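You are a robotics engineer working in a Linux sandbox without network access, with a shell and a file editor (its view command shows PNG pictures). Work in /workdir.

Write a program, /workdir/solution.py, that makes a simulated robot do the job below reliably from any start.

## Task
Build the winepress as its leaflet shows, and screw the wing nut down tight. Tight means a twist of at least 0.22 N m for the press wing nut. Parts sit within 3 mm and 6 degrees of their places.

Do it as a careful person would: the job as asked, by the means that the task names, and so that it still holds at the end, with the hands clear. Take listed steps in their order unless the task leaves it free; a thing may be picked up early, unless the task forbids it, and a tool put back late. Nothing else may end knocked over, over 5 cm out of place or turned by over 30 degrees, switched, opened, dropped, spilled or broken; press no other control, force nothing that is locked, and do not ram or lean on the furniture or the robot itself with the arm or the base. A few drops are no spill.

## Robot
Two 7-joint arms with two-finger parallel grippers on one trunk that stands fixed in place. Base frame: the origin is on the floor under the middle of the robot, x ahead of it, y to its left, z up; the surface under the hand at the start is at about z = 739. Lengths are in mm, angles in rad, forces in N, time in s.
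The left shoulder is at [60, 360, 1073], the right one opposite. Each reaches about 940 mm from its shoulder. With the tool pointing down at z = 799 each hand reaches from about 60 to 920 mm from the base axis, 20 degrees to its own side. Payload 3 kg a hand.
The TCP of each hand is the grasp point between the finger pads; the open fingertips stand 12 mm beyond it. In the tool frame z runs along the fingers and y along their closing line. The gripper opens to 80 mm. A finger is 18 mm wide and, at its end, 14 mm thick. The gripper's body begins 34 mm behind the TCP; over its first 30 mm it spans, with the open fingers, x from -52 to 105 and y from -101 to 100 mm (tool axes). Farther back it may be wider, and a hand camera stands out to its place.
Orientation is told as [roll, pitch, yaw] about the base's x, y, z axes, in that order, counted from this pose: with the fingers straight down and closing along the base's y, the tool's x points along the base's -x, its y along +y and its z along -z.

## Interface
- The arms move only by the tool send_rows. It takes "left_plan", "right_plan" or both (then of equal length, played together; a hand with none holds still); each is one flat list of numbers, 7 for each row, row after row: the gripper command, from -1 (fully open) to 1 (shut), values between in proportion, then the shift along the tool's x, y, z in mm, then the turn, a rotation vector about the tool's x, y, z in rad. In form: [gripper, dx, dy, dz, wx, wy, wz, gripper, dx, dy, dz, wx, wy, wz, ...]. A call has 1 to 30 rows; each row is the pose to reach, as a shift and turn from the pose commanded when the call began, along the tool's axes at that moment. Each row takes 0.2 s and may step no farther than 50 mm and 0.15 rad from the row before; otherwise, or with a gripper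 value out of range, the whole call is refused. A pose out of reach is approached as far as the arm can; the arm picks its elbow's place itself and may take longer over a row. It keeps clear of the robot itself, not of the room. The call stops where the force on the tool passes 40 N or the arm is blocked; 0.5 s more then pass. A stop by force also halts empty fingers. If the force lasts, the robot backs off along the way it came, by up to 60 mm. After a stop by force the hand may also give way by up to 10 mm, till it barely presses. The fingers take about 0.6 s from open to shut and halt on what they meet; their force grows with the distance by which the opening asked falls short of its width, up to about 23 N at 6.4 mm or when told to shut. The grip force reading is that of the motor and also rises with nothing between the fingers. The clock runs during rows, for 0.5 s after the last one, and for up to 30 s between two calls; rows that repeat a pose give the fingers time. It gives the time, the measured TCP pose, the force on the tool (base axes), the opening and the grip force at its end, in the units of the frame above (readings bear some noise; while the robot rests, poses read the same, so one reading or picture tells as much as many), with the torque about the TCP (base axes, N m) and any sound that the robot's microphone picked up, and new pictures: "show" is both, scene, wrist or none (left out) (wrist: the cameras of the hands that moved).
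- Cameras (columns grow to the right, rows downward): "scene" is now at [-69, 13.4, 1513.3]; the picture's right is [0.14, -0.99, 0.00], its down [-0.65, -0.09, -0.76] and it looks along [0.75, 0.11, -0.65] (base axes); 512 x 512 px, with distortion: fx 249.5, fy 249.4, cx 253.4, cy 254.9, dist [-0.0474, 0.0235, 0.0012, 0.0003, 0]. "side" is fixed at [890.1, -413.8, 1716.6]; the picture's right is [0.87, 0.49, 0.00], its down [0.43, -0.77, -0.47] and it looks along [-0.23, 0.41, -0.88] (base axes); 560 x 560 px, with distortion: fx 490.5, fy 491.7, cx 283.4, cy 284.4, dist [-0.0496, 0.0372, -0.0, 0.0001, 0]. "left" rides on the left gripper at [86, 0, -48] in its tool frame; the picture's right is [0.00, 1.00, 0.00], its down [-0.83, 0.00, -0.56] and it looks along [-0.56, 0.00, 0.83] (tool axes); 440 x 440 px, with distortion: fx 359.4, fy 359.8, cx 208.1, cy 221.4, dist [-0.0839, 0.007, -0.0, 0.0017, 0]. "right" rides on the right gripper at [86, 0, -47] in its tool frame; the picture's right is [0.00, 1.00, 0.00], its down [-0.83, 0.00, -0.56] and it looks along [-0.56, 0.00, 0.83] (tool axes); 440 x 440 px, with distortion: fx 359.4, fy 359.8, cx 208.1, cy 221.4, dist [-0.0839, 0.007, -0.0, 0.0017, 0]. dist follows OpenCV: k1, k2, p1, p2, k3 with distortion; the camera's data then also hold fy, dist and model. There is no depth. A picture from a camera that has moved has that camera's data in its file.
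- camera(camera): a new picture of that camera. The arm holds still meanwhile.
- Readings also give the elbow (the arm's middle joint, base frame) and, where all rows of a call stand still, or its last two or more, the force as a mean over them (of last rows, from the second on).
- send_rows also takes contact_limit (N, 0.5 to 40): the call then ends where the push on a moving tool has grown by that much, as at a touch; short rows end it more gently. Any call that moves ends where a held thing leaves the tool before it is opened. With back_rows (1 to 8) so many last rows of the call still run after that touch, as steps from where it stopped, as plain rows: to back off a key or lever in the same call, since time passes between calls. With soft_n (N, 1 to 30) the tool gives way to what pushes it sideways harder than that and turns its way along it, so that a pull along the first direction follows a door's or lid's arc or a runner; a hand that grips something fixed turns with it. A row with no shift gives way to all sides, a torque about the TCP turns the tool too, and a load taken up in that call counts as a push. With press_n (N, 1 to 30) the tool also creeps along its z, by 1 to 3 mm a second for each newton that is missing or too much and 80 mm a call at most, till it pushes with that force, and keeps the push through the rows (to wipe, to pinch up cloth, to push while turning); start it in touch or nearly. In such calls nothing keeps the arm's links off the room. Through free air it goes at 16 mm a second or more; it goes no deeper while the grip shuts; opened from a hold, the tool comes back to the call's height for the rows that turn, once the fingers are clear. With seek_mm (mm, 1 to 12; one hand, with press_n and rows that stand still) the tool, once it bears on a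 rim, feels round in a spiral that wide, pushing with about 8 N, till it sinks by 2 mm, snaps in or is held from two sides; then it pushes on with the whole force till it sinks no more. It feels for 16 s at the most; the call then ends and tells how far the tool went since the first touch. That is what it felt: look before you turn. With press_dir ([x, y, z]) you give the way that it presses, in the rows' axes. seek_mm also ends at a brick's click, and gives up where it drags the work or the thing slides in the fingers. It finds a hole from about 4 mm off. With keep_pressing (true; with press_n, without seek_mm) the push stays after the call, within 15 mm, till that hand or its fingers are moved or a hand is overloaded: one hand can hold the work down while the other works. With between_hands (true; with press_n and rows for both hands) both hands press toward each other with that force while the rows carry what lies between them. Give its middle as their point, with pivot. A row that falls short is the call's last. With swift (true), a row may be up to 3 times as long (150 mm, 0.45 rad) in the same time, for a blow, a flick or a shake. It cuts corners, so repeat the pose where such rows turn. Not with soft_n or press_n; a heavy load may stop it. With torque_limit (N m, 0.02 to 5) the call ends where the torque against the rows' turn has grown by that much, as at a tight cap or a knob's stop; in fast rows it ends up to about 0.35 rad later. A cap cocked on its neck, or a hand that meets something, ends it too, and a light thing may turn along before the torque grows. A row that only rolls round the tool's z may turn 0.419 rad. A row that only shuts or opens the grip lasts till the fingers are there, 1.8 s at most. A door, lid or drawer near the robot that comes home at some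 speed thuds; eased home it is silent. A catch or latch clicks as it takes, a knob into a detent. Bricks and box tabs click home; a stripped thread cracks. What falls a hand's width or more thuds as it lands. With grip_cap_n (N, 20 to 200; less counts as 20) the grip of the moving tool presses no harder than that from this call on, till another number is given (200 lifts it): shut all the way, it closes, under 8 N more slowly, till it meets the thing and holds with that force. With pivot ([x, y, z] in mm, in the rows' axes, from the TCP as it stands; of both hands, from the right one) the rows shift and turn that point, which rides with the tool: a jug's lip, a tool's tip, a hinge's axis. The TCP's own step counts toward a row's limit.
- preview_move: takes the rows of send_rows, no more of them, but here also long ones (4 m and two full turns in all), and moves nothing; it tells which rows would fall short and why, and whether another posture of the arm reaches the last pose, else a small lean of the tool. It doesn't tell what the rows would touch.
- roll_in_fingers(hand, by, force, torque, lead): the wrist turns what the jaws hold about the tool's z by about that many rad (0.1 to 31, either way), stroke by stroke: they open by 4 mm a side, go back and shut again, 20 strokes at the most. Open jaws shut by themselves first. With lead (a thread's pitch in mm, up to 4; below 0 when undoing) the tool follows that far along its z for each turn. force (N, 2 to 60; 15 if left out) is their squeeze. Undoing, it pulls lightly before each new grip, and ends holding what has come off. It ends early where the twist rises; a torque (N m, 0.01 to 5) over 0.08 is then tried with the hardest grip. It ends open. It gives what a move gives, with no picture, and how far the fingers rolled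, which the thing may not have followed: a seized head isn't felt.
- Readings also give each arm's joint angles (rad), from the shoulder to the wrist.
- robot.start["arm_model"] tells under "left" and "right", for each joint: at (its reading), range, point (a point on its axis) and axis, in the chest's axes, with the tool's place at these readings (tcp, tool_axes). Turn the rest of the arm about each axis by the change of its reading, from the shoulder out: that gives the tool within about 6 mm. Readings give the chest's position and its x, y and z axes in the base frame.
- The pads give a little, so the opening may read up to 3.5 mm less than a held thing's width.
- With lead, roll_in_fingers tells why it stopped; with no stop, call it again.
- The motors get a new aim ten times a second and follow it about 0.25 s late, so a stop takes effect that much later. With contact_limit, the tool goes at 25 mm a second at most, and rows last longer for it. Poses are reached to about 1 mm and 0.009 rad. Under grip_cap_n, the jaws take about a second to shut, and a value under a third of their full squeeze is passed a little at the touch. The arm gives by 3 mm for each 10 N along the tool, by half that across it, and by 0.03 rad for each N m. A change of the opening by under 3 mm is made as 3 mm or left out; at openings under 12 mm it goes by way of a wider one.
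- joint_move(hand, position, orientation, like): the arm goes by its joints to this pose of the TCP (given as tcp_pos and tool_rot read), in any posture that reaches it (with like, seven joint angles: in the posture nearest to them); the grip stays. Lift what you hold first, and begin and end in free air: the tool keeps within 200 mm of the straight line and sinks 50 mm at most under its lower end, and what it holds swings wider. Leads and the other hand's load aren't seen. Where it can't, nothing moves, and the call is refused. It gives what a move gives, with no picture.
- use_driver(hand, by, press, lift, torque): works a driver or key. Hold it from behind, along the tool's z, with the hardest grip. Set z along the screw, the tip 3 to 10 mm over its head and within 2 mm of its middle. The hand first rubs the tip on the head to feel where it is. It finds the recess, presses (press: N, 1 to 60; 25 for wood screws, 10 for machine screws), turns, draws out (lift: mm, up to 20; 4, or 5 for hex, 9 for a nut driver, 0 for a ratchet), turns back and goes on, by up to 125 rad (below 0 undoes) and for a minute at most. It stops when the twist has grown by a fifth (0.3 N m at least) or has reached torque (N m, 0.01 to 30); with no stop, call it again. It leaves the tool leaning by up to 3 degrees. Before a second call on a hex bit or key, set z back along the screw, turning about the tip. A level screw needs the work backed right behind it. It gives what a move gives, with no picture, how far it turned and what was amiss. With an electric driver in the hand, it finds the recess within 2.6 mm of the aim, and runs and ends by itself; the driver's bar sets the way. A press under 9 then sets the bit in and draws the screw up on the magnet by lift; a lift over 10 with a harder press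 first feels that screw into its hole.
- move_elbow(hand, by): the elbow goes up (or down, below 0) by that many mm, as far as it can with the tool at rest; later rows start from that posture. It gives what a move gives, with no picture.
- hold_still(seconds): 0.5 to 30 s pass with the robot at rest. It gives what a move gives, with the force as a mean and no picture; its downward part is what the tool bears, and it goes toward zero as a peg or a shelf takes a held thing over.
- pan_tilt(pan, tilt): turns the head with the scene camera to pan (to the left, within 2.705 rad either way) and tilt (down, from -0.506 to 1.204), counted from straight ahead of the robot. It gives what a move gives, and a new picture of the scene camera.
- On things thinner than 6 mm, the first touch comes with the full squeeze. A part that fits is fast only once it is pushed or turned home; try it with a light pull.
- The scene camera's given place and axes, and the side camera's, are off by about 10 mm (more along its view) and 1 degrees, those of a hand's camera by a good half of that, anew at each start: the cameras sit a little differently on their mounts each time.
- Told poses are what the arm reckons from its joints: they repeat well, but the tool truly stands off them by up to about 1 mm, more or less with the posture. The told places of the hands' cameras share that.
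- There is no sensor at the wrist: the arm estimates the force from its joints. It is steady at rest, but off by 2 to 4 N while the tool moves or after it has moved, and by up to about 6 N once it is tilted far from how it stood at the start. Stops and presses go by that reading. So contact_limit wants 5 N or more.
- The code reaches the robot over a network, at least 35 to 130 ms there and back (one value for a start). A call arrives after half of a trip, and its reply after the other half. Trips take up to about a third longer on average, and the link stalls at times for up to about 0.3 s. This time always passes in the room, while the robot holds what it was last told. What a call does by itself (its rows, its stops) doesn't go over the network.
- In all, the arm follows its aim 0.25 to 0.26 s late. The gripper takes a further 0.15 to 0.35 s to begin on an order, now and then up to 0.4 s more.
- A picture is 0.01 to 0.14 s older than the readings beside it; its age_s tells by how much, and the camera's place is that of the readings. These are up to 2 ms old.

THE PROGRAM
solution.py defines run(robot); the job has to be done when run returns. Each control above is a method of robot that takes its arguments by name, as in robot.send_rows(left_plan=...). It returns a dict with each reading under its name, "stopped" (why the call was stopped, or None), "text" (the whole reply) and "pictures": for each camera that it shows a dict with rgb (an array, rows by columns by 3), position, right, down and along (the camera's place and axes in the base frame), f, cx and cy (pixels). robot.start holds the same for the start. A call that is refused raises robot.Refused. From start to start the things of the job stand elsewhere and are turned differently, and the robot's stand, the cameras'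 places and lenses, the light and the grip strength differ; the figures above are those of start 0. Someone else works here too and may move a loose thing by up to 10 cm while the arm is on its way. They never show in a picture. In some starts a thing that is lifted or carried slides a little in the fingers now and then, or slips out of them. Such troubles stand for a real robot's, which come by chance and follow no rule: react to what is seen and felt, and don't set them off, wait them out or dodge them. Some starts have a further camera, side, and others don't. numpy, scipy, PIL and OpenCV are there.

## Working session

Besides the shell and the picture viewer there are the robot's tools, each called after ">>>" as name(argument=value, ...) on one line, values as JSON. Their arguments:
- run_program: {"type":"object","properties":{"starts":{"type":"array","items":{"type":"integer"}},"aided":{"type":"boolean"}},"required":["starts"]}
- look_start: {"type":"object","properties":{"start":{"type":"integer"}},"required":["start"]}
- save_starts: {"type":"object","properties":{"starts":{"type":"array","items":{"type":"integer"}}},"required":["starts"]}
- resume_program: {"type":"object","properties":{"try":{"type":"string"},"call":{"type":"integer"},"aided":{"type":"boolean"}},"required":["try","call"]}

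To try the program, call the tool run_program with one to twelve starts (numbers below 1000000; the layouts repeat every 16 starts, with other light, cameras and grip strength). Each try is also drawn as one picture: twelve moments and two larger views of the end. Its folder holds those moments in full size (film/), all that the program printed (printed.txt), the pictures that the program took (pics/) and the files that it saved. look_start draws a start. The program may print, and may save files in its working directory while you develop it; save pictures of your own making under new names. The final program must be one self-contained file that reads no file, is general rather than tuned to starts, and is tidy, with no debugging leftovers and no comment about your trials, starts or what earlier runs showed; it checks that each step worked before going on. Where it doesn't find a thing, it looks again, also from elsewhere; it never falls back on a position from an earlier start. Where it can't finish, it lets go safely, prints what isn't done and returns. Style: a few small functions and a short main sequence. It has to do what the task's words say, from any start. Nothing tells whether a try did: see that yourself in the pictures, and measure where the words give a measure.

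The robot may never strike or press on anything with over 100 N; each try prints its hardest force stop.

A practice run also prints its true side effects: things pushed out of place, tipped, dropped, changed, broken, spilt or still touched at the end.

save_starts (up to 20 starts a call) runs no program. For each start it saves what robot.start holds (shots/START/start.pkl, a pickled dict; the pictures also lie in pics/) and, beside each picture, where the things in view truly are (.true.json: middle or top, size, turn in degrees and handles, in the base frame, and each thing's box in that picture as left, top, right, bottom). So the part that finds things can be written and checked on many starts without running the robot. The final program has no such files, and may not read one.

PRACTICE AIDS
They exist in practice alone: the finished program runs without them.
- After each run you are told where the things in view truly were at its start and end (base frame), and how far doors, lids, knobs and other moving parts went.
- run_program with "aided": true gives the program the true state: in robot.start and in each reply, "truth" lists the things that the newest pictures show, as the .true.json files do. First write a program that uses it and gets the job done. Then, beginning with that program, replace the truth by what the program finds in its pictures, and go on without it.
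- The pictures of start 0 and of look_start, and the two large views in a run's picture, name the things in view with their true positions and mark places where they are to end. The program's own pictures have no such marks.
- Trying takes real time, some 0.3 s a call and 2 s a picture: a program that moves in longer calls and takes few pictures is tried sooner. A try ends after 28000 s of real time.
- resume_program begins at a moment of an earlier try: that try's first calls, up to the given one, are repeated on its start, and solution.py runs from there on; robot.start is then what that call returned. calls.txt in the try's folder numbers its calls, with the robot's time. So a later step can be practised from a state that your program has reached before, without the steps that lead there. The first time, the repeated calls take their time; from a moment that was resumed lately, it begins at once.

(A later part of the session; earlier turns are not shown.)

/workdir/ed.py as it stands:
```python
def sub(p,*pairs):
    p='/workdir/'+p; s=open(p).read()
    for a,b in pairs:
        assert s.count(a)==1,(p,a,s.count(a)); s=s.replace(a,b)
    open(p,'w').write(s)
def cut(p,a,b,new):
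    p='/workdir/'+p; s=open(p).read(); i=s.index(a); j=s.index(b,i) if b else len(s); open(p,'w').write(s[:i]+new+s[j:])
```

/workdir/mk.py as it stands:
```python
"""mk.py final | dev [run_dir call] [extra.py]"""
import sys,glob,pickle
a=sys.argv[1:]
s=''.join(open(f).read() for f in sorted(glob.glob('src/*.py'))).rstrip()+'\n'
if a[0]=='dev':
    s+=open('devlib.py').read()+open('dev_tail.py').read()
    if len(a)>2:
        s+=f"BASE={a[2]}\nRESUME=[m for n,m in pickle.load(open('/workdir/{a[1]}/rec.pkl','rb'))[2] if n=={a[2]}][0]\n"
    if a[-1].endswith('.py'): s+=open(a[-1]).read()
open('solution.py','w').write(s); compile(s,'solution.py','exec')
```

```bash
cd /workdir && cat src/f_job.py
```

```text
# ---------------------------------------------------------------------------------------- the job

# The leaflet's steps: which parts go to which seats, in the frame of the press.
STEPS = [
    (BOARDS, [upright(0.5 * side, 0, FLOOR, -side * pi / 2) for side in (1, -1)]),
    (BLOCKS, [upright(0, 26.1 * side, FLOOR + 29) for side in (1, -1)]),
    (BLOCKS, [upright(26.1 * side, 0, FLOOR + 54, pi / 2) for side in (1, -1)]),
    (STAVES, [upright(yaw=k * pi / 5) @ upright(SOCKET_RADIUS, 0, FLOOR) for k in range(10)]),
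    (HOOPS, [upright(0, 0, FLOOR + 66, pi / 2)]),
    (PLATES, [upright(0, 0, FLOOR + 84)]),
    (NUTS, [upright(0, 0, FLOOR + 115.4)]),
]
NUT_DOWN = FLOOR + 105.0
PITCH = 1.75
TIGHT = 0.55  # N m; what is asked for, with room for the error of the arm's estimate


class Bench:
    """The two hands and all that is known to be on the table."""

    def __init__(self, robot):
        self.hands = [Hand(robot, side) for side in SIDES]
        self.things = []
        self.press = None

    def parts(self, kind):
        return [thing for thing in self.things if thing.kind is kind]

    def seats(self, kind):
        return [self.press.pose @ seat for sort, seats in STEPS if sort is kind for seat in seats]

    def on_press(self, part):
        x, y, z = apply(inv(self.press.pose), part.middle)
        return np.hypot(x, y) < 100 and z > FLOOR

    def room(self, *without):
        return Room([thing for thing in self.things if thing not in without])

    def shapes(self, *without):
        return [(thing.shape, thing.pose) for thing in self.things if thing not in without]

    def other(self, hand):
        return next(other for other in self.hands if other is not hand)

    def way(self, hand, end):
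        """The corners of a way over everything to the end, for the hand and what it holds, or None."""
        room, boxes = self.room(hand.load), gripper_boxes(hand.gap)
        if hand.load:
            boxes = np.vstack([boxes, load_box(hand.load.shape, hand.held)])
        return room.route(hand, hand.aim, end, boxes, margin=4) or room.route(hand, hand.aim, end, boxes, margin=0)

    def travel(self, hand, end):
        corners = self.way(hand, end)
        if not corners:
            raise Stuck(f"the {hand.side} hand finds no free way")
        hand.move(corners[0], step=25)
        hand.move(*corners[1:-1])
        hand.move(end, step=25)

    def park(self, hand):
        if apart(hand.aim, hand.rest)[0] > 20:
            self.travel(hand, hand.rest)

    def ready(self, hand):
        """Gets the other hand out of the way, and this one's arm into a posture with room to move."""
        self.park(self.other(hand))
        if hand.wound:
            self.park(hand)
            hand.unwind()


# ------------------------------------------------------------------------------------ finding things

WORK_AREA = (510, 1060, -520, 620)
SLANTS = (0.45, 0.6, 0.3, 0.75, 0.9, 0.1, -0.1, -0.3)
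SURVEY = {"left": [(750, 430), (750, 150)], "right": [(720, -300), (720, -80)]}
ON_TABLE = [2, 2, 0.7, 0.003, 0.003, 0.04]
ANY_WAY = [2, 2, 2, 0.03, 0.03, 0.03]


def rough_press(view):
    """The press as one picture of an uncalibrated camera shows it."""
    pose, _ = Search(PRESS, [view], (540, 900, -120, 320)).candidates(np.eye(4), 1)[0]
    pose, score = fit(PRESS, pose, [view], [4, 4, 6, 0.01, 0.01, 0.03])
    turns = [pose @ upright(yaw=k * pi / 5) for k in range(10)]
    pose = max(turns, key=lambda turn: fit(SPOUT, turn, [view], [0.2] * 3 + [0.001] * 3)[1])
    return upright(*pose[:2, 3], TABLE, yaw_and_lean(pose[:3, :3])[0]), score


def calibrate(hand):
    """Finds the press, and from several views of it how the hand's camera truly sits."""
    for y in (100, 0, 200):
        hand.move(viewpoint((720, y, FLOOR + TABLE), 380, -0.35 * hand.sign, 0.55))
        press, score = rough_press(hand.look())
        if score > 0.5:
            break
    else:
        raise Trouble("the press was not found")
    middle = apply(press, (0, 0, FLOOR + 15))
    bearing = np.arctan2(*(middle - hand.shoulder)[1::-1])
    belief = Belief([5, 5, 7, 0.012, 0.012, 0.012, 7, 7, 0.7, 0.001, 0.001, 0.03])
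    for turn, distance, slant in ((0, 330, 0.45), (1.25, 250, 0.85), (0, 260, 0.6), (-1.25, 250, 0.85), (0, 250, 0.95)):
        pose = viewpoint(middle, distance, bearing + turn, slant)
        if hand.reaches(pose):
            hand.move(pose)
            view = hand.look()
            belief.cov[6:9, 6:9] += 0.1 * np.eye(3)
            belief.update(view, PRESS, lambda x: view.told @ inv(view.told @ nudge(x[:6])) @ press @ nudge(x[6:]))
    hand.mount = nudge(belief.mean[:6])
    return press @ nudge(belief.mean[6:])


def overlap(shape, pose, other, place, depth):
    return other.holds(apply(inv(place) @ pose, shape.cloud), -depth).any()


def find(bench, shape, views, area=WORK_AREA, spread=ON_TABLE):
    """The poses at which the views show this shape on the table, the clearest first."""
    known, found = bench.shapes(), []
    for pose, merit in Search(shape, views, area, known).candidates(np.eye(4), 7):
        if shape is LEAFLET and pose[0, 0] < 0:
            pose = pose @ upright(yaw=pi)
        pose, score = fit(shape, pose, views, spread, known)
        if merit > 0.35 and score > 0.4:
            found.append((merit * merit * score, raised(pose, TABLE - pose[2, 3])))
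    poses = []
    for _, pose in sorted(found, key=lambda entry: -entry[0]):
        if not any(overlap(shape, pose, shape, other, 1.5) for other in poses):
            poses.append(pose)
    return poses


def look_at(bench, spot, turns, distance):
    """Pictures of a spot by the nearer hand, from directions turned off its own, where it gets to."""
    hand = min(bench.hands, key=lambda hand: norm(hand.shoulder[:2] - spot[:2]))
    bench.ready(hand)
    hand.open(80)
    bearing, views = np.arctan2(*(spot - hand.shoulder)[1::-1]), []
    for turn in turns:
        poses = (viewpoint(spot, distance, bearing + turn * hand.sign, slant) for slant in SLANTS)
        pose = next((pose for pose in poses if hand.reaches(pose) and bench.way(hand, pose)), None)
        if pose is not None:
            bench.travel(hand, pose)
            views.append(hand.look())
    return views


def look_round(bench, spot):
    return look_at(bench, np.array([*spot[:2], TABLE + 30]), (1.2, 0, -1.2, -pi), 310)


def look_all_over(bench):
    spots = (np.array([x, y, TABLE]) for y in (-330, -90, 150, 420) for x in (620, 840))
    return [view for spot in spots for view in look_at(bench, spot, (0.5, -0.5), 420)]


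def take_stock(bench, views):
    """Finds everything on the table in the views; tells whether nothing is missing."""
    bench.things = [bench.press]
    for pose in find(bench, FULL_RACK, views)[:2]:
        bench.things += [Thing(RACK, pose)] + [Thing(STAVE, pose @ slot, STAVES) for slot in SLOTS]
    leaflets = find(bench, LEAFLET, views, (780, *WORK_AREA[1:]), [2, 25, 0.5, 0.002, 0.03, 0.02])
    bench.things += [Thing(LEAFLET, pose) for pose in leaflets[:1]]
    for kind in (HOOPS, BOARDS, BLOCKS, PLATES, NUTS):
        poses = find(bench, kind.shape, views)[:len(bench.seats(kind))]
        bench.things += [Thing(kind.shape, pose, kind) for pose in poses]
    return bool(leaflets) and all(len(bench.parts(kind)) == len(bench.seats(kind)) for kind, _ in STEPS)


def survey(bench):
    """Calibrates both hands and finds everything on the table."""
    views, presses = [], []
    for hand in bench.hands:
        for x, y in SURVEY[hand.side]:
            hand.move(viewpoint((x, y, TABLE), 470, 0, 0.3))
            views.append(hand.look())
        hand.table_tint = np.median(views[-2].tint, axis=(0, 1))
        presses.append(calibrate(hand))
        hand.move(hand.rest)
    bench.press = Thing(PRESS, presses[0])
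    if not take_stock(bench, views):
        take_stock(bench, views + look_all_over(bench))


def hunt(bench, part, views, area):
    """The pose in which the views show the part best, clear of all else, and how well they do."""
    known, shape = bench.shapes(part), part.shape
    poses = Hunt(shape, views, known).candidates(area, [(0, 0, 1), *part.kind.ups])
    fits = [fit(shape, pose, views, ANY_WAY, known) for pose in poses]
    fits = [(pose, score) for pose, score in fits
            if not any(overlap(shape, pose, other, place, 14 if other is RACK else 3) for other, place in known)]
    return max(fits, key=lambda entry: entry[1], default=(part.pose, 0))


def hunt_round(bench, part, spot):
    """Looks for the part round a spot; returns the views if they show it."""
    views = look_round(bench, spot)
    pose, score = hunt(bench, part, views, np.repeat(spot[:2], 2) + [-190, 190, -190, 190])
    if score < part.shape.clear:
        return None
    same_both_ways = part.kind is HOOPS
    part.pose = pose @ nudge([0, 0, HOOP.bounds[1, 2], pi, 0, 0]) if same_both_ways and pose[2, 2] < 0 else pose
    return views


def relocate(bench, part):
    """Finds a part that is no longer where it was: round that place first, then all over the table."""
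    spot = part.middle
    part.pose = raised(part.pose, -500)
    if not hunt_round(bench, part, spot):
        pose, _ = hunt(bench, part, look_all_over(bench), WORK_AREA)
        if not hunt_round(bench, part, apply(pose, part.shape.bounds.mean(0))):
            raise Trouble(f"the {part.kind.name} was not found again")


# ------------------------------------------------------------------------------------ handling parts

IN_HAND = [1.8, 1.2, 1.5, 0.01, 0.04, 0.012]
PRESS_DRIFT = [1.5, 1.5, 0.7, 0.002, 0.002, 0.005]


def seen_shift(bench, view):
    """How the press, and all with it, stands off its known pose for this hand's present posture."""
    pose, _ = fit(PRESS, bench.press.pose, [view], PRESS_DRIFT, bench.shapes(bench.press))
    return pose @ inv(bench.press.pose)


def take(bench, move):
    """Looks at the part from close by and grips it; returns that view."""
    hand, part, grip = move.hand, move.part, move.grip
    bench.ready(hand)
    hand.open(grip.width + grip.play)
    bench.travel(hand, drawn_back(part.pose @ grip.pose, LOOK_HEIGHT))
    view = hand.look()
    pose, score = fit(part.shape, part.pose, [view], ON_TABLE, bench.shapes(part))
    if score < part.shape.clear:
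        raise Lost(part)
    part.pose = pose
    hand.settle(drawn_back(pose @ grip.pose, 28))
    close_on(hand, part, grip)
    return view


def close_on(hand, part, grip):
    """Goes down over the part and shuts the fingers on it."""
    target = part.pose @ grip.pose
    if hand.lower(drawn_back(target, 2)) and apart(hand.pose, target)[0] > 4:
        raise Lost(part)
    hand.settle(target)
    hand.shut(part)
    if not -3.6 < hand.gap - grip.width < 2:
        raise Lost(part)


def let_go(hand):
    hand.open(hand.gap + 7 if hand.load else hand.opening)
    hand.move(drawn_back(hand.aim, 20), step=8)
    hand.move(drawn_back(hand.aim, LOOK_HEIGHT - 20), step=20)


def refit_load(bench, hand, view):
    """Measures how the part sits in the fingers, in which it may have sunk or swung."""
    part, fits = hand.load, []
    for swings in ((0,), (-0.12, 0.12, -0.25, 0.25, -0.4, 0.4)):
        for swing, sag in product(swings, (0, 3, 6, 9, -3)):
            guess = raised(view.tool @ nudge([0, 0, 0, 0, swing, 0]) @ hand.held, -sag)
            pose, score = fit(part.shape, guess, [view], IN_HAND, bench.shapes(part), view.tool)
            distance, angle = apart(pose, view.tool @ hand.held)
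            fits.append((score - 0.01 * min(6, distance) - 0.3 * angle, pose))
        score, pose = max(fits, key=lambda entry: entry[0])
        if score > part.shape.clear + 0.1:
            break
    if score > part.shape.clear - 0.06:
        hand.held = inv(view.tool) @ pose


def line_up(bench, move, hover):
    """Brings the held part down to its hover; returns the move with its goal as seen from there, or None
    if the part has swung so far that the hand has no room at the goal."""
    hand, seen = move.hand, move
    from_above = hand.look()
    for _ in range(3):
        hand.move(seen.goal @ hover @ inv(hand.held), step=10, turn=0.06)
        view = hand.look()
        if move.to_seat:
            seen = move._replace(goal=seen_shift(bench, view) @ move.goal)
        view.twin = from_above.image
        refit_load(bench, hand, view)
        swung = apart(hand.held, inv(move.grip.pose))[1] > 0.06
        if swung and bench.room(move.part).hazard(hand, move.release @ inv(hand.held), hand.gap + 6) == np.inf:
            return None
        distance, angle = apart(view.tool @ hand.held, seen.goal @ hover)
        if distance < 2 and angle < 0.03:
            break
    return seen


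def set_in(move, feel):
    """Lowers the lined-up part; tells whether it went all the way."""
    hand, kind = move.hand, move.part.kind
    if move.to_seat:
        hand.settle(raised(move.goal, kind.entry + 2.5) @ inv(hand.held))
    beyond = 4 if not move.to_seat else 0 if kind.slide else 1

    def short():
        return (hand.pose @ hand.held - move.release)[2, 3] > (2.5 if move.to_seat else 8)

    hand.lower(raised(move.release, -beyond) @ inv(hand.held))
    if feel and short():
        hand.feel_in()
    return not short()


def put(bench, move):
    """Carries the part to its goal and lets go of it there; tells whether that worked."""
    hand, part = move.hand, move.part
    hover = upright(*part.kind.hover) if move.to_seat else frame(15 * move.goal[2, :3])
    bench.travel(hand, raised(move.goal @ hover, 25) @ inv(hand.held))
    for attempt in range(3 if move.to_seat else 1):
        seen = line_up(bench, move, hover)
        if not seen:
            break
        if set_in(seen, feel=attempt > 0):
            let_go(hand)
            part.pose = move.goal
            return True
        hand.move(raised(hand.aim, 25 + (seen.goal @ hover - part.pose)[2, 3]), step=8)
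    return False


def set_aside(bench, hand):
    """Sets the held part down somewhere on the table, upright if it can be."""
    part, grip = hand.load, Grip(inv(hand.held), hand.gap, 0, 0, True)
    places = free_places(bench, part, part.kind.ups)
    costs = grip_costs(bench, part, places, [grip], taking=False)[:, bench.hands.index(hand), 0]
    costs += [5 * (place[2, 2] < 0.99) + 0.1 * apart(place, part.pose)[1] for place in places]
    for index in np.argsort(costs)[:3]:
        if costs[index] < np.inf and put(bench, Move(hand, part, grip, places[index])):
            return
    raise Trouble(f"there is no place to set the {part.kind.name} down")


def hand_over(bench, move):
    """Holds the part out to the other hand, which takes it; returns the hand that has it after that."""
    giver, taker, part, grip = move.hand, bench.other(move.hand), move.part, move.next_grip
    bench.travel(giver, move.goal @ inv(giver.held))
    taker.open(grip.width + grip.play)
    taker.move(*(backed(part.pose @ grip.pose, by) for by in (180, LOOK_HEIGHT)))
    fingers = gripper_shape(move.grip.width), giver.pose
    pose, score = fit(part.shape, part.pose, [taker.look()], [3, 3, 3, 0.05, 0.05, 0.05], [fingers])
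    if score > part.shape.clear:
        part.pose = pose
        taker.settle(backed(pose @ grip.pose, 28))
        if not taker.lower(pose @ grip.pose) or apart(taker.pose, pose @ grip.pose)[0] < 4:
            taker.shut(part)
    leaver = giver if taker.load else taker
    leaver.open(leaver.gap + 10)
    leaver.move(backed(leaver.aim, 30), step=8)
    leaver.move(backed(leaver.aim, 150), leaver.rest)
    return bench.other(leaver)


def inspect(bench, hand, part):
    """Measures where a part stands after it was let go; returns the press's shift in that view."""
    view = hand.look()
    shift = seen_shift(bench, view) if bench.on_press(part) else np.eye(4)
    pose, score = fit(part.shape, shift @ part.pose, [view], [1.5, 1.5, 2, 0.02, 0.02, 0.02], bench.shapes(part))
    if score < part.shape.clear:
        raise Lost(part)
    part.pose = inv(shift) @ pose
    return shift


def nearest_turn(part, seat):
    """The seat, turned as the part that lies in it is."""
    return min((seat @ upright(yaw=turn) for turn in part.kind.turns), key=lambda goal: apart(part.pose, goal)[1])


def sits(part, seat, slack=None):
    """Whether the part is in the seat."""
    middle = frame(part.shape.bounds.mean(0))
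    distance, angle = apart(part.pose @ middle, nearest_turn(part, seat) @ middle)
    if part.kind.turns is ROUND:
        angle = norm(yaw_and_lean(part.pose[:3, :3])[1])
    return distance < slack and angle < 0.3 if slack else distance < part.kind.slack and angle < 0.07


def true_up(bench, hoop, seat):
    """Shifts the hoop, which is round the staves already, by a lug to its very place."""
    costs = grip_costs(bench, hoop, [hoop.pose], LUG_GRIPS, taking=True)[0] + [grip.cost for grip in LUG_GRIPS]
    if costs.min() == np.inf:
        raise Trouble("the hoop is askew and out of reach")
    hand, grip = np.unravel_index(costs.argmin(), costs.shape)
    move = Move(bench.hands[hand], hoop, LUG_GRIPS[grip], nearest_turn(hoop, seat), True)
    view = take(bench, move)
    move.hand.lower(seen_shift(bench, view) @ move.goal @ move.grip.pose, force=12)
    let_go(move.hand)
    hoop.pose = move.goal
    inspect(bench, move.hand, hoop)


def advance(bench, loose, empty):
    """Brings one of the loose parts to an empty seat, or nearer to it; those that fell come first."""
    if loose[0].kind is HOOPS and sits(loose[0], empty[0], slack=8):
        true_up(bench, loose[0], empty[0])
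        return
    groups = [[part] for part in loose if part.fallen or bench.on_press(part)] + [loose]
    move = next(filter(None, (plan(bench, group, empty) for group in groups)), None)
    if not move:
        raise Trouble(f"no way was found to take the {loose[0].kind.name} to its place")
    take(bench, move)
    move.hand.move(raised(move.hand.aim, 20), step=7)
    hand = hand_over(bench, move) if move.next_grip else move.hand
    if move.next_grip or not put(bench, move):
        set_aside(bench, hand)
    inspect(bench, hand, move.part)


def empty_hands(bench):
    """Sets down what a hand still holds, and draws the fingers out of the work."""
    for hand in bench.hands:
        if hand.load:
            part = hand.load
            set_aside(bench, hand)
            inspect(bench, hand, part)
        elif hand.aim[2, 3] < TABLE + 230:
            let_go(hand)


def recover(bench, part):
    """Lets go of whatever is left in the fingers and finds the lost part."""
    for hand in bench.hands:
        if apart(hand.aim, hand.rest)[0] > 20:
            let_go(hand)
    relocate(bench, part)


def try_to(action, bench, *arguments):
    """Does the action and returns its result; if it goes wrong, gets ready for another try."""
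    try:
        try:
            return action(bench, *arguments)
        except Stuck:
            empty_hands(bench)
    except Lost as lost:
        recover(bench, lost.part)
    return None


def fill(bench, kind, seats):
    """Does one step of the leaflet."""
    seats = [bench.press.pose @ seat for seat in seats]
    for _ in range(2 * len(seats) + 10):
        empty = [seat for seat in seats if not any(sits(part, seat) for part in bench.parts(kind))]
        loose = [part for part in bench.parts(kind) if not any(sits(part, seat) for seat in bench.seats(kind))]
        if not empty:
            return
        if not loose:
            raise Trouble(f"a {kind.name} is missing")
        try_to(advance, bench, loose, empty)
    raise Trouble(f"not every {kind.name} is in its place")


def stroke_start(bench, hand, nut):
    """The nut's pose on the spindle's axis, named by the wing that leaves the wrist half a turn."""
    yaw = yaw_and_lean(nut.pose[:3, :3])[0]
    poses = [upright(*bench.press.pose[:2, 3], nut.pose[2, 3], yaw + turn) for turn in (0, pi)]
    return min(poses, key=lambda pose: abs(hand.wrist_turn(pose @ NUT_GRIPS[0].pose) - 1.35))


def half_turn(hand, slowly):
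    """Turns the held nut down by half a turn; tells whether it is tight. Once the twist rises, the
    hand goes on in short steps, in which the pads may slip round the hub till they meet the wings."""
    start = raised(hand.aim, -0.5)
    angles = np.linspace(0, hand.wrist_turn(start) + 1.7, 91 if slowly else 31)
    if not hand.play([start @ nudge([0, 0, PITCH * a / (2 * pi), 0, 0, a]) for a in angles[1:]], torque_limit=0.45):
        return False
    twists = [0.0] * 3
    for _ in range(28):
        hand.play([hand.aim @ upright(yaw=0.04)] * 2)
        twists.append(hand.read("torque")[2])
        if np.mean(twists[-4:]) > TIGHT:
            return True
    return False


def turn_nut(bench, nut):
    """Turns the nut, which is on the spindle, stroke by stroke; tells whether it got tight."""
    grip = NUT_GRIPS[0]
    hand = max(bench.hands, key=lambda hand: hand.spare_reach(nut.pose @ grip.pose))
    bench.ready(hand)
    bench.travel(hand, raised(stroke_start(bench, hand, nut) @ grip.pose, LOOK_HEIGHT))
    shift = inspect(bench, hand, nut)
    for _ in range(24):
        nut.pose = stroke_start(bench, hand, nut)
        height, nut.pose = nut.pose[2, 3] - bench.press.pose[2, 3] - NUT_DOWN, shift @ nut.pose
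        hand.open(grip.width + grip.play)
        hand.move(raised(nut.pose @ grip.pose, 30))
        close_on(hand, nut, grip)
        tight = half_turn(hand, slowly=height < 2)
        let_go(hand)
        nut.pose = inv(shift) @ nut.pose
        if tight:
            return height < 3
        shift = inspect(bench, hand, nut)
    return False


def screw_down(bench):
    """Screws the nut down tight."""
    nut = bench.parts(NUTS)[0]
    for _ in range(3):
        if norm((nut.pose - bench.press.pose)[:2, 3]) > 5:
            fill(bench, *STEPS[-1])
        if try_to(turn_nut, bench, nut):
            return
    raise Trouble("the wing nut is not screwed down tight")


def withdraw(bench):
    """Leaves nothing in the fingers and takes both hands away."""
    with suppress(Trouble):
        empty_hands(bench)
    for hand in bench.hands:
        with suppress(Trouble):
            if hand.load:
                hand.lower(raised(hand.aim, TABLE + 15 - hand.aim[2, 3]))
                let_go(hand)
            bench.park(hand)


def run(robot):
    bench = Bench(robot)
    try:
        survey(bench)
        for kind, seats in STEPS:
            fill(bench, kind, seats)
        screw_down(bench)
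        print("The winepress is built and its wing nut is tight.")
    except Trouble as trouble:
        print(f"The winepress is not finished: {trouble}.")
    withdraw(bench)
```

```bash
cd /workdir && python - <<'E'
from ed import sub
sub('src/f_job.py',("    if score > part.shape.clear:\n        part.pose = pose\n        taker.settle","    if score > part.shape.clear - 0.1:\n        part.pose = pose\n        taker.settle"))
E
python mk.py dev && wc -l solution.py && cat an.py && cat devlib.py dev_tail.py | head -150
```

```text
1731 solution.py
"""an.py run... : only the odd lines, each with its MOVE"""
import sys,re
for run in sys.argv[1:]:
    print('==',run); mv=None; n=0; last=None
    for l in open(f'runs/{run}/log.txt'):
        l=re.sub(r' +',' ',l.strip()); l=re.sub(r"dict_keys\(\['(\w+)'.*?\]\)|dict_keys\(\[\]\)",lambda m:(m.group(1) or '')[:7],l)
        l=re.sub(r'stopped in row (\d+) \(\w+ hand\): (.{22}).*?(err|\[)',r'row \1 \2 \3',l); l=re.sub(r' l-?0\.[0-4],-?0\.[0-4]','',l); l=re.sub(r'(\d\d\d)\.\d',r'\1',l)
        w=l.split()[1]
        if w=='MOVE': mv=l; continue
        low=w=='fit' and float(l.split()[3])<.55
        if w=='play' and 'contact' in l and mv and 'RELAY' in mv: continue
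        if (w.isupper() or w in('play','seek') or low or 'True' in l and w=='half_turn') :
            if mv: print(mv.split('->')[0][:100]); mv=None
            if l[4:]!=last and n<45: print('  ',l[:130]); n+=1
            last=l[4:]
import pickle, cv2, numpy as np, time
class Recorder:
    """Wraps the robot; keeps every call and reply."""
    def __init__(s,robot):
        s._r=robot; s.start=robot.start; s.Refused=robot.Refused; s.calls=[]; s.marks=[]
    def __getattr__(s,name):
        f=getattr(s._r,name)
        def g(**kw):
            try: rep=f(**kw)
            except s.Refused as e:
                s.calls.append((name,kw,('refused',str(e)))); raise
            s.calls.append((name,kw,pack(rep))); return rep
        return g
    def save(s,path='rec.pkl'): pickle.dump((pack(s.start),s.calls,s.marks),open(path,'wb'))
def pack(rep):
    rep=dict(rep)
    if rep.get('pictures'): rep['pictures']={c:{**p,'rgb':cv2.imencode('.png',np.ascontiguousarray(p['rgb']))[1]} for c,p in rep['pictures'].items()}
    return rep
def unpack(rep):
    rep=dict(rep)
    if rep.get('pictures'): rep['pictures']={c:{**p,'rgb':cv2.imdecode(p['rgb'],1)} for c,p in rep['pictures'].items()}
    return rep
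class Diverged(BaseException): pass
class Player:
    class Refused(Exception): pass
    def __init__(s,path,at=0):
        st,s.calls,s.marks=pickle.load(open(path,'rb')); s.start=unpack(st); s.i=at
    def __getattr__(s,name):
        def g(**kw):
            if s.i>=len(s.calls) or s.calls[s.i][0]!=name: raise Diverged(f'call {s.i+1}: {name}')
            rep=s.calls[s.i][2]; s.i+=1
            if isinstance(rep,tuple): raise s.Refused(rep[1])
            return unpack(rep)
        return g
# ---- dev only
import traceback, sys, os
LOG=[]; REC=None; LAST={}
def show(T):
    y,l=yaw_and_lean(T[:3,:3]); return f'[{T[0,3]:.1f} {T[1,3]:.1f} {T[2,3]:.1f} y{np.degrees(y):.0f} l{np.degrees(l[0]):.1f},{np.degrees(l[1]):.1f}]'
def vec(v,n=1): return '('+' '.join(f'{x:.{n}f}' for x in v)+')'
def ncalls(): return (REC.i if hasattr(type(REC),'Refused') else len(REC.calls))+globals().get('BASE',0)
def log(*a): LOG.append(f'{ncalls():4d} '+' '.join(map(str,a)))
NAMES={id(v):k for k,v in list(globals().items()) if isinstance(v,Shape)}
FITS=[]; KEEP=False
_fit=fit
def fit(shape,pose,views,spread,others=(),axes=None):
    T,sc=_fit(shape,pose,views,spread,others,axes); LAST['score']=sc
    if axes is not None: LAST.setdefault('inhand',[]).append((sc,T))
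    elif len(views)==1 and shape is not SPOUT:
        log('   fit',NAMES.get(id(shape)),f'{sc:.2f}',vec((T-pose)[:3,3]),vec(np.degrees(twist(T@inv(pose)))))
    return T,sc
_play=Hand.play
def play(s,poses,**o):
    try: r=_play(s,poses,**o)
    except Lost: log('SLIPPED',s.reading['stopped'],show(s.pose),s.gap); raise
    if r or 'seek_mm' in o: log('   play',s.side,o.keys(),str(r)[:75],'err',vec((s.pose-poses[-1])[:3,3]),'F',vec(s.read('force')),'z',round(s.pose[2,3],1))
    if 'seek_mm' in o: log('   seek',s.reading['text'][:400].replace('\n',' '))
    return r
Hand.play=play
def wrapf(name,before=None,after=None):
    f=globals()[name]
    def g(*a,**k):
        if before: before(*a,**k)
        r=f(*a,**k)
        if after: after(r,*a,**k)
        return r
    globals()[name]=g
def snap(b):
    K={id(v):k for k,v in globals().items() if isinstance(v,Kind)}
    H=[{k:(dict(v) if k=='reading' else (b.things.index(v) if v else None) if k=='load' else v) for k,v in h.__dict__.items() if k!='robot'} for h in b.hands]
    for h in H: h['reading'].pop('pictures',None)
    return dict(things=[(NAMES[id(t.shape)],K.get(id(t.kind)),{k:v for k,v in t.__dict__.items() if k not in('shape','kind')}) for t in b.things],hands=H)
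def restore(b,s):
    b.things=[]
    for sh,k,d in s['things']:
        t=Thing(globals()[sh],None,globals().get(k)); t.__dict__.update(d); b.things.append(t)
    b.press=b.things[0]
    for h,d in zip(b.hands,s['hands']):
        h.__dict__.update(d); h.load=b.things[d['load']] if d.get('load') else None
def mark(b,*a,**k):
    if not hasattr(type(REC),'Refused'):
        s=snap(b); s['arg']=[b.things.index(x) for x in a if isinstance(x,Thing) and x in b.things]; REC.marks.append((ncalls(),s))
def b_take(b,m): log('MOVE',m.part.kind.name,m.hand.side,f'w{m.grip.width} tilt {np.arcsin(m.grip.pose[2,0]):.2f}','' if m.to_seat else 'RELAY',show(m.part.pose),'->',show(m.goal))
for n in('advance','stroke_start','recover'): wrapf(n,mark)
wrapf('half_turn',None,lambda r,h,slowly:log('   half_turn',r,h.read('torque')[2]))
wrapf('take',b_take,lambda r,b,m:log('   gap',m.hand.gap,'force',m.hand.read('grip_force')))
wrapf('set_in',None,lambda r,m,feel:log('   set_in' if r else 'NOT IN',round((m.hand.pose@m.hand.held-m.release)[2,3],1)))
wrapf('empty_hands',lambda b:log('EMPTY_HANDS',repr(sys.exc_info()[1])))
_unw=Hand.unwind
def unw(s): a=s.read('joint angles'); _unw(s); log('UNWIND',s.side,vec(a,2),vec(s.read('joint angles'),2),s.reading['stopped'])
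Hand.unwind=unw
wrapf('hand_over',None,lambda r,b,m:log('HANDED',m.hand.side,'->',r.side,r.gap))
wrapf('set_aside',lambda b,h:log('ASIDE'))
def b_refit(b,h,v): LAST['inhand']=[]; LAST['held']=h.held
def a_refit(r,b,h,v):
    T=v.tool@h.held; sc=[s for s,P in LAST['inhand'] if np.allclose(P,T)]; d=(h.held-LAST['held'])[:3,3]; a=np.degrees(twist(h.held@inv(LAST['held'])))
    log('   held' if sc and norm(d)<3.5 and norm(a)<3 else 'HELD',f'{sc[0]:.2f}' if sc else 'unseen %.2f'%max(s for s,_ in LAST['inhand']),vec(d),vec(a))
    if KEEP: FITS.append((ncalls(),v,h.load.shape,T))
wrapf('refit_load',b_refit,a_refit)
def truths(h,p):
    return [(t['centre'],t['yaw'],t['tilt']) for t in h.reading.get('truth',[]) or [] if norm(np.array(t['centre'])-p.middle)<15]
wrapf('inspect',None,lambda r,b,h,p:log('   stands',show(inv(b.press.pose)@p.pose if b.on_press(p) else p.pose),*truths(h,p)))
wrapf('hunt',lambda b,p,v,a:LAST.update(t=time.time()),lambda r,b,p,v,a:log('HUNT',p.kind.name,len(v),f'{r[1]:.2f}',show(r[0]),round(time.time()-LAST['t'])))
wrapf('relocate',None,lambda r,b,p:log('RELOCATED',vec(p.middle),*[truths(h,p) for h in b.hands]))
wrapf('calibrate',None,lambda r,h:log('calib',h.side,vec(h.mount[:3,3]),show(r)))
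wrapf('take_stock',None,lambda r,b,v:log('things',r,*[NAMES[id(t.shape)][:3]+vec(t.pose[:2,3],0) for t in b.things if t.kind is not STAVES]))
_survey=survey
def survey(b):
    LAST['bench']=b
    if not RESUME: return _survey(b)
    restore(b,RESUME)
    if RESUME.get('arg') and b.things[RESUME['arg'][0]].kind is not NUTS and RECOVER: recover(b,b.things[RESUME['arg'][0]])
RESUME=None; BASE=0; RECOVER=True
_run=run
def run(robot):
    global REC
    REC=robot if isinstance(robot,Player) else Recorder(robot)
    try: _run(REC)
    except Diverged as e: log('DIVERGED',e)
    except Exception as e: m='EXC '+repr(e)+' at '+' '.join(f'{f.name}:{f.lineno}' for f in traceback.extract_tb(e.__traceback__)[-9:] if f.name!='g'); log(m); print(m)
    finally:
        if REC is not robot: REC.save(); open('log.txt','w').write('\n'.join(LOG)+'\n')

_call=Hand.call
def call(s,c,**a):
    r=_call(s,c,**a); t=[l for l in r['text'].split('\n') if any(w in l for w in ('sound','hear','thud','crack','click'))]
    if t: log('SOUND',*t)
    return r
Hand.call=call
```

>>> run_program(starts=[29,31,32,33,34,38,41,46], aided=true)

```text
start 29: the program ran to its end; ended at 1603 s after 1090 calls; force stops 0; side effects: none; picture: runs/026_start29/film.png
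truly, at the start (base frame, mm): press stave middle [590.0, 261.0, 798.0], turned -2.0 degrees; press stave middle [640.0, 259.0, 798.0], turned -2.0 degrees; press stave middle [690.0, 256.0, 798.0], turned -2.0 degrees; press stave middle [739.0, 254.0, 798.0], turned -2.0 degrees; press stave middle [789.0, 252.0, 798.0], turned -2.0 degrees; press stave middle [635.0, -92.0, 798.0], turned 9.0 degrees; press stave middle [684.0, -85.0, 798.0], turned 9.0 degrees; press stave middle [733.0, -78.0, 798.0], turned 9.0 degrees; press stave middle [783.0, -70.0, 798.0], turned 9.0 degrees; press stave middle [832.0, -63.0, 798.0], turned 9.0 degrees; press hoop middle [642.0, 432.0, 747.0], turned -4.0 degrees; half moon board middle [590.0, -228.0, 756.0], turned -73.0 degrees; half moon board middle [698.0, -236.0, 756.0], turned -84.0 degrees; notched press block middle [828.0, -174.0, 754.0], turned 10.0 degrees; notched press block middle [801.0, -225.0, 754.0], turned 4.0 degrees; notched press block middle [804.0, -283.0, 754.0], turned 7.0 degrees
truly, at the end (base frame, mm): press stave middle [775.0, 59.0, 844.0], turned -36.0 degrees; press stave middle [665.0, 60.0, 844.0], turned 36.0 degrees; press stave middle [789.0, 100.0, 844.0], turned 0.0 degrees; press stave middle [664.0, 141.0, 844.0], turned -36.0 degrees; press stave middle [699.0, 166.0, 844.0], turned -71.0 degrees; press stave middle [776.0, 140.0, 844.0], turned 36.0 degrees; press stave middle [651.0, 100.0, 844.0], turned 0.0 degrees; press stave middle [741.0, 165.0, 844.0], turned 72.0 degrees; press stave middle [699.0, 35.0, 844.0], turned 72.0 degrees; press stave middle [741.0, 35.0, 844.0], turned 108.0 degrees; press hoop middle [722.0, 100.0, 869.0], turned -91.0 degrees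; half moon board middle [691.0, 100.0, 812.0], turned 90.0 degrees; half moon board middle [749.0, 100.0, 812.0], turned -90.0 degrees; notched press block middle [747.0, 98.0, 864.0], turned 91.0 degrees; notched press block middle [722.0, 73.0, 839.0], turned -1.0 degrees; notched press block middle [721.0, 125.0, 839.0], turned -1.0 degrees
The winepress is built and its wing nut is tight.

start 31: the program ran to its end; ended at 1707 s after 1185 calls; force stops 0; side effects: none; picture: runs/026_start31/film.png
truly, at the start (base frame, mm): press stave middle [581.0, 306.0, 798.0], turned -9.0 degrees; press stave middle [631.0, 299.0, 798.0], turned -9.0 degrees; press stave middle [680.0, 291.0, 798.0], turned -9.0 degrees; press stave middle [729.0, 283.0, 798.0], turned -9.0 degrees; press stave middle [779.0, 275.0, 798.0], turned -9.0 degrees; press stave middle [563.0, -93.0, 798.0], turned -1.0 degrees; press stave middle [613.0, -94.0, 798.0], turned -1.0 degrees; press stave middle [663.0, -95.0, 798.0], turned -1.0 degrees; press stave middle [713.0, -95.0, 798.0], turned -1.0 degrees; press stave middle [763.0, -96.0, 798.0], turned -1.0 degrees; press hoop middle [637.0, 462.0, 747.0], turned 4.0 degrees; half moon board middle [599.0, -208.0, 756.0], turned -106.0 degrees; half moon board middle [685.0, -215.0, 756.0], turned -90.0 degrees; notched press block middle [786.0, -174.0, 754.0], turned -18.0 degrees; notched press block middle [813.0, -230.0, 754.0], turned 10.0 degrees; notched press block middle [817.0, -283.0, 754.0], turned 0.0 degrees
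truly, at the end (base frame, mm): press stave middle [741.0, 34.0, 844.0], turned -72.0 degrees; press stave middle [664.0, 59.0, 844.0], turned 37.0 degrees; press stave middle [741.0, 165.0, 844.0], turned 72.0 degrees; press stave middle [652.0, 100.0, 844.0], turned 0.0 degrees; press stave middle [664.0, 140.0, 844.0], turned -36.0 degrees; press stave middle [776.0, 59.0, 844.0], turned -36.0 degrees; press stave middle [776.0, 140.0, 844.0], turned 35.0 degrees; press stave middle [789.0, 100.0, 844.0], turned 0.0 degrees; press stave middle [699.0, 165.0, 844.0], turned -72.0 degrees; press stave middle [698.0, 34.0, 844.0], turned 72.0 degrees; press hoop middle [719.0, 100.0, 869.0], turned 90.0 degrees; half moon board middle [690.0, 100.0, 812.0], turned 90.0 degrees; half moon board middle [750.0, 99.0, 812.0], turned -90.0 degrees; notched press block middle [746.0, 100.0, 864.0], turned 89.0 degrees; notched press block middle [719.0, 74.0, 839.0], turned 0.0 degrees; notched press block middle [720.0, 126.0, 839.0], turned 0.0 degrees
The winepress is built and its wing nut is tight.

start 32: the program ran to its end; ended at 1684 s after 1163 calls; force stops 0; side effects: none; picture: runs/026_start32/film.png
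truly, at the start (base frame, mm): press stave middle [698.0, 258.0, 798.0], turned 0.0 degrees; press stave middle [748.0, 258.0, 798.0], turned 0.0 degrees; press stave middle [798.0, 257.0, 798.0], turned 0.0 degrees; press stave middle [848.0, 257.0, 798.0], turned 0.0 degrees; press stave middle [898.0, 256.0, 798.0], turned 0.0 degrees; press stave middle [615.0, -104.0, 798.0], turned 4.0 degrees; press stave middle [665.0, -100.0, 798.0], turned 4.0 degrees; press stave middle [715.0, -97.0, 798.0], turned 4.0 degrees; press stave middle [765.0, -94.0, 798.0], turned 4.0 degrees; press stave middle [815.0, -91.0, 798.0], turned 4.0 degrees; press hoop middle [721.0, 433.0, 747.0], turned -22.0 degrees; half moon board middle [560.0, -244.0, 756.0], turned -89.0 degrees; half moon board middle [661.0, -220.0, 756.0], turned -77.0 degrees; notched press block middle [771.0, -175.0, 754.0], turned 3.0 degrees; notched press block middle [806.0, -223.0, 754.0], turned 8.0 degrees; notched press block middle [807.0, -278.0, 754.0], turned -12.0 degrees
truly, at the end (base frame, mm): press stave middle [664.0, 59.0, 844.0], turned 36.0 degrees; press stave middle [651.0, 100.0, 844.0], turned 0.0 degrees; press stave middle [664.0, 140.0, 844.0], turned -36.0 degrees; press stave middle [741.0, 166.0, 844.0], turned 72.0 degrees; press stave middle [699.0, 165.0, 844.0], turned -72.0 degrees; press stave middle [776.0, 60.0, 844.0], turned -36.0 degrees; press stave middle [789.0, 100.0, 844.0], turned 0.0 degrees; press stave middle [776.0, 140.0, 844.0], turned 36.0 degrees; press stave middle [699.0, 35.0, 844.0], turned 72.0 degrees; press stave middle [741.0, 34.0, 844.0], turned -72.0 degrees; press hoop middle [720.0, 101.0, 869.0], turned -90.0 degrees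; half moon board middle [689.0, 102.0, 812.0], turned 90.0 degrees; half moon board middle [749.0, 101.0, 812.0], turned -90.0 degrees; notched press block middle [746.0, 100.0, 864.0], turned -95.0 degrees; notched press block middle [694.0, 102.0, 864.0], turned 86.0 degrees; notched press block middle [718.0, 75.0, 839.0], turned -1.0 degrees
The winepress is built and its wing nut is tight.

start 33: the program ran to its end; ended at 2187 s after 1424 calls; force stops 0; side effects: none; picture: runs/026_start33/film.png
truly, at the start (base frame, mm): press stave middle [611.0, 275.0, 798.0], turned -7.0 degrees; press stave middle [661.0, 269.0, 798.0], turned -7.0 degrees; press stave middle [710.0, 263.0, 798.0], turned -7.0 degrees; press stave middle [760.0, 257.0, 798.0], turned -7.0 degrees; press stave middle [810.0, 251.0, 798.0], turned -7.0 degrees; press stave middle [678.0, -82.0, 798.0], turned 7.0 degrees; press stave middle [728.0, -76.0, 798.0], turned 7.0 degrees; press stave middle [778.0, -70.0, 798.0], turned 7.0 degrees; press stave middle [827.0, -63.0, 798.0], turned 7.0 degrees; press stave middle [877.0, -57.0, 798.0], turned 7.0 degrees; press hoop middle [694.0, 479.0, 747.0], turned 1.0 degrees; half moon board middle [603.0, -160.0, 756.0], turned -86.0 degrees; half moon board middle [689.0, -208.0, 756.0], turned -104.0 degrees; notched press block middle [806.0, -159.0, 754.0], turned 9.0 degrees; notched press block middle [799.0, -220.0, 754.0], turned -7.0 degrees; notched press block middle [793.0, -271.0, 754.0], turned 8.0 degrees
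truly, at the end (base frame, mm): press stave middle [776.0, 59.0, 844.0], turned -36.0 degrees; press stave middle [776.0, 141.0, 844.0], turned 36.0 degrees; press stave middle [789.0, 100.0, 844.0], turned 0.0 degrees; press stave middle [664.0, 140.0, 844.0], turned -36.0 degrees; press stave middle [699.0, 165.0, 844.0], turned -72.0 degrees; press stave middle [651.0, 100.0, 844.0], turned 0.0 degrees; press stave middle [741.0, 165.0, 844.0], turned 72.0 degrees; press stave middle [699.0, 35.0, 844.0], turned 72.0 degrees; press stave middle [742.0, 34.0, 844.0], turned 108.0 degrees; press stave middle [665.0, 60.0, 844.0], turned 36.0 degrees; press hoop middle [721.0, 100.0, 869.0], turned 91.0 degrees; half moon board middle [690.0, 100.0, 812.0], turned 90.0 degrees; half moon board middle [751.0, 99.0, 812.0], turned -90.0 degrees; notched press block middle [747.0, 100.0, 864.0], turned -90.0 degrees; notched press block middle [695.0, 100.0, 864.0], turned -90.0 degrees; notched press block middle [721.0, 74.0, 839.0], turned 0.0 degrees
The winepress is built and its wing nut is tight.

start 34: the program ran to its end; ended at 861 s after 585 calls; force stops 0; side effects: none; picture: runs/026_start34/film.png
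truly, at the start (base frame, mm): press stave middle [576.0, 301.0, 798.0], turned 3.0 degrees; press stave middle [626.0, 304.0, 798.0], turned 3.0 degrees; press stave middle [676.0, 306.0, 798.0], turned 3.0 degrees; press stave middle [726.0, 309.0, 798.0], turned 3.0 degrees; press stave middle [776.0, 311.0, 798.0], turned 3.0 degrees; press stave middle [665.0, -55.0, 798.0], turned -3.0 degrees; press stave middle [715.0, -58.0, 798.0], turned -3.0 degrees; press stave middle [765.0, -60.0, 798.0], turned -3.0 degrees; press stave middle [815.0, -63.0, 798.0], turned -3.0 degrees; press stave middle [864.0, -65.0, 798.0], turned -3.0 degrees; press hoop middle [641.0, 454.0, 747.0], turned -5.0 degrees; half moon board middle [573.0, -188.0, 756.0], turned -108.0 degrees; half moon board middle [701.0, -248.0, 756.0], turned -87.0 degrees; notched press block middle [830.0, -167.0, 754.0], turned -22.0 degrees; notched press block middle [791.0, -231.0, 754.0], turned -5.0 degrees; notched press block middle [799.0, -286.0, 754.0], turned -4.0 degrees
truly, at the end (base frame, mm): press stave middle [576.0, 301.0, 798.0], turned 3.0 degrees; press stave middle [626.0, 304.0, 798.0], turned 3.0 degrees; press stave middle [676.0, 306.0, 798.0], turned 3.0 degrees; press stave middle [726.0, 309.0, 798.0], turned 3.0 degrees; press stave middle [776.0, 311.0, 798.0], turned 3.0 degrees; press stave middle [665.0, -55.0, 798.0], turned -3.0 degrees; press stave middle [715.0, -58.0, 798.0], turned -3.0 degrees; press stave middle [765.0, -60.0, 798.0], turned -3.0 degrees; press stave middle [815.0, -63.0, 798.0], turned -3.0 degrees; press stave middle [864.0, -65.0, 798.0], turned -3.0 degrees; press hoop middle [641.0, 454.0, 747.0], turned -5.0 degrees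; half moon board middle [690.0, 100.0, 812.0], turned 90.0 degrees; half moon board middle [750.0, 100.0, 812.0], turned -90.0 degrees; notched press block middle [832.0, -168.0, 754.0], turned -22.0 degrees; notched press block middle [719.0, 126.0, 839.0], turned 0.0 degrees; notched press block middle [720.0, 74.0, 839.0], turned 0.0 degrees
The winepress is not finished: the block was not found again.

start 38: the program ran to its end; ended at 1656 s after 1115 calls; force stops 0; side effects: none; picture: runs/026_start38/film.png
truly, at the start (base frame, mm): press stave middle [597.0, 287.0, 798.0], turned -6.0 degrees; press stave middle [646.0, 282.0, 798.0], turned -6.0 degrees; press stave middle [696.0, 277.0, 798.0], turned -6.0 degrees; press stave middle [746.0, 272.0, 798.0], turned -6.0 degrees; press stave middle [796.0, 267.0, 798.0], turned -6.0 degrees; press stave middle [661.0, -51.0, 798.0], turned -5.0 degrees; press stave middle [711.0, -56.0, 798.0], turned -5.0 degrees; press stave middle [760.0, -60.0, 798.0], turned -5.0 degrees; press stave middle [810.0, -64.0, 798.0], turned -5.0 degrees; press stave middle [860.0, -69.0, 798.0], turned -5.0 degrees; press hoop middle [734.0, 451.0, 747.0], turned 1.0 degrees; half moon board middle [592.0, -228.0, 756.0], turned -84.0 degrees; half moon board middle [669.0, -214.0, 756.0], turned -88.0 degrees; notched press block middle [828.0, -159.0, 754.0], turned -31.0 degrees; notched press block middle [777.0, -235.0, 754.0], turned 1.0 degrees; notched press block middle [779.0, -282.0, 754.0], turned -2.0 degrees
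truly, at the end (base frame, mm): press stave middle [699.0, 35.0, 844.0], turned 72.0 degrees; press stave middle [776.0, 60.0, 844.0], turned -36.0 degrees; press stave middle [789.0, 100.0, 844.0], turned 0.0 degrees; press stave middle [651.0, 100.0, 844.0], turned 0.0 degrees; press stave middle [665.0, 141.0, 844.0], turned -36.0 degrees; press stave middle [775.0, 141.0, 844.0], turned 36.0 degrees; press stave middle [742.0, 166.0, 844.0], turned 72.0 degrees; press stave middle [699.0, 165.0, 844.0], turned -72.0 degrees; press stave middle [664.0, 59.0, 844.0], turned 36.0 degrees; press stave middle [742.0, 35.0, 844.0], turned 108.0 degrees; press hoop middle [721.0, 101.0, 869.0], turned 91.0 degrees; half moon board middle [690.0, 100.0, 812.0], turned 90.0 degrees; half moon board middle [750.0, 100.0, 812.0], turned -90.0 degrees; notched press block middle [746.0, 100.0, 864.0], turned 89.0 degrees; notched press block middle [695.0, 102.0, 864.0], turned 90.0 degrees; notched press block middle [721.0, 127.0, 839.0], turned -1.0 degrees
The winepress is built and its wing nut is tight.

start 41: the program ran to its end; ended at 1674 s after 1131 calls; force stops 0; side effects: none; picture: runs/026_start41/film.png
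truly, at the start (base frame, mm): press stave middle [599.0, 305.0, 798.0], turned -13.0 degrees; press stave middle [648.0, 294.0, 798.0], turned -13.0 degrees; press stave middle [697.0, 283.0, 798.0], turned -13.0 degrees; press stave middle [746.0, 272.0, 798.0], turned -13.0 degrees; press stave middle [795.0, 261.0, 798.0], turned -13.0 degrees; press stave middle [628.0, -81.0, 798.0], turned -5.0 degrees; press stave middle [678.0, -85.0, 798.0], turned -5.0 degrees; press stave middle [728.0, -90.0, 798.0], turned -5.0 degrees; press stave middle [778.0, -94.0, 798.0], turned -5.0 degrees; press stave middle [828.0, -98.0, 798.0], turned -5.0 degrees; press hoop middle [645.0, 471.0, 747.0], turned 9.0 degrees; half moon board middle [583.0, -228.0, 756.0], turned -97.0 degrees; half moon board middle [682.0, -258.0, 756.0], turned -107.0 degrees; notched press block middle [746.0, -168.0, 754.0], turned 5.0 degrees; notched press block middle [838.0, -226.0, 754.0], turned -7.0 degrees; notched press block middle [804.0, -278.0, 754.0], turned 5.0 degrees
truly, at the end (base frame, mm): press stave middle [776.0, 59.0, 844.0], turned -36.0 degrees; press stave middle [664.0, 59.0, 844.0], turned 36.0 degrees; press stave middle [789.0, 100.0, 844.0], turned 0.0 degrees; press stave middle [665.0, 141.0, 844.0], turned -36.0 degrees; press stave middle [699.0, 166.0, 844.0], turned -72.0 degrees; press stave middle [776.0, 141.0, 844.0], turned 36.0 degrees; press stave middle [651.0, 100.0, 844.0], turned 0.0 degrees; press stave middle [741.0, 166.0, 844.0], turned 72.0 degrees; press stave middle [699.0, 35.0, 844.0], turned 72.0 degrees; press stave middle [741.0, 34.0, 844.0], turned -73.0 degrees; press hoop middle [721.0, 101.0, 869.0], turned 90.0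 degrees; half moon board middle [690.0, 101.0, 812.0], turned 90.0 degrees; half moon board middle [751.0, 101.0, 812.0], turned -90.0 degrees; notched press block middle [747.0, 100.0, 864.0], turned -90.0 degrees; notched press block middle [721.0, 126.0, 839.0], turned 0.0 degrees; notched press block middle [695.0, 101.0, 864.0], turned 89.0 degrees
The winepress is built and its wing nut is tight.

start 46: the program ran to its end; ended at 1524 s after 1072 calls; force stops 0; side effects: none; picture: runs/026_start46/film.png
truly, at the start (base frame, mm): press stave middle [589.0, 254.0, 798.0], turned 12.0 degrees; press stave middle [638.0, 264.0, 798.0], turned 12.0 degrees; press stave middle [687.0, 274.0, 798.0], turned 12.0 degrees; press stave middle [736.0, 284.0, 798.0], turned 12.0 degrees; press stave middle [785.0, 294.0, 798.0], turned 12.0 degrees; press stave middle [572.0, -105.0, 798.0], turned 11.0 degrees; press stave middle [621.0, -95.0, 798.0], turned 11.0 degrees; press stave middle [670.0, -85.0, 798.0], turned 11.0 degrees; press stave middle [719.0, -76.0, 798.0], turned 11.0 degrees; press stave middle [768.0, -66.0, 798.0], turned 11.0 degrees; press hoop middle [690.0, 456.0, 747.0], turned -9.0 degrees; half moon board middle [595.0, -215.0, 756.0], turned -90.0 degrees; half moon board middle [685.0, -222.0, 756.0], turned -91.0 degrees; notched press block middle [782.0, -177.0, 754.0], turned -12.0 degrees; notched press block middle [790.0, -222.0, 754.0], turned 0.0 degrees; notched press block middle [778.0, -288.0, 754.0], turned 1.0 degrees
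truly, at the end (base frame, mm): press stave middle [743.0, 32.0, 844.0], turned -72.0 degrees; press stave middle [776.0, 60.0, 844.0], turned -36.0 degrees; press stave middle [789.0, 100.0, 844.0], turned 0.0 degrees; press stave middle [778.0, 142.0, 844.0], turned 36.0 degrees; press stave middle [736.0, 163.0, 847.0], turned 72.0 degrees; press stave middle [697.0, 39.0, 847.0], turned 72.0 degrees; press stave middle [664.0, 60.0, 844.0], turned 36.0 degrees; press stave middle [651.0, 100.0, 844.0], turned -1.0 degrees; press stave middle [664.0, 140.0, 844.0], turned -37.0 degrees; press stave middle [698.0, 167.0, 844.0], turned -72.0 degrees; press hoop middle [703.0, 105.0, 841.0], turned -100.0 degrees; half moon board middle [689.0, 101.0, 812.0], turned 89.0 degrees; half moon board middle [749.0, 101.0, 812.0], turned -90.0 degrees; notched press block middle [745.0, 102.0, 864.0], turned 88.0 degrees; notched press block middle [719.0, 76.0, 839.0], turned -1.0 degrees; notched press block middle [694.0, 102.0, 864.0], turned 89.0 degrees
The winepress is built and its wing nut is tight.
```

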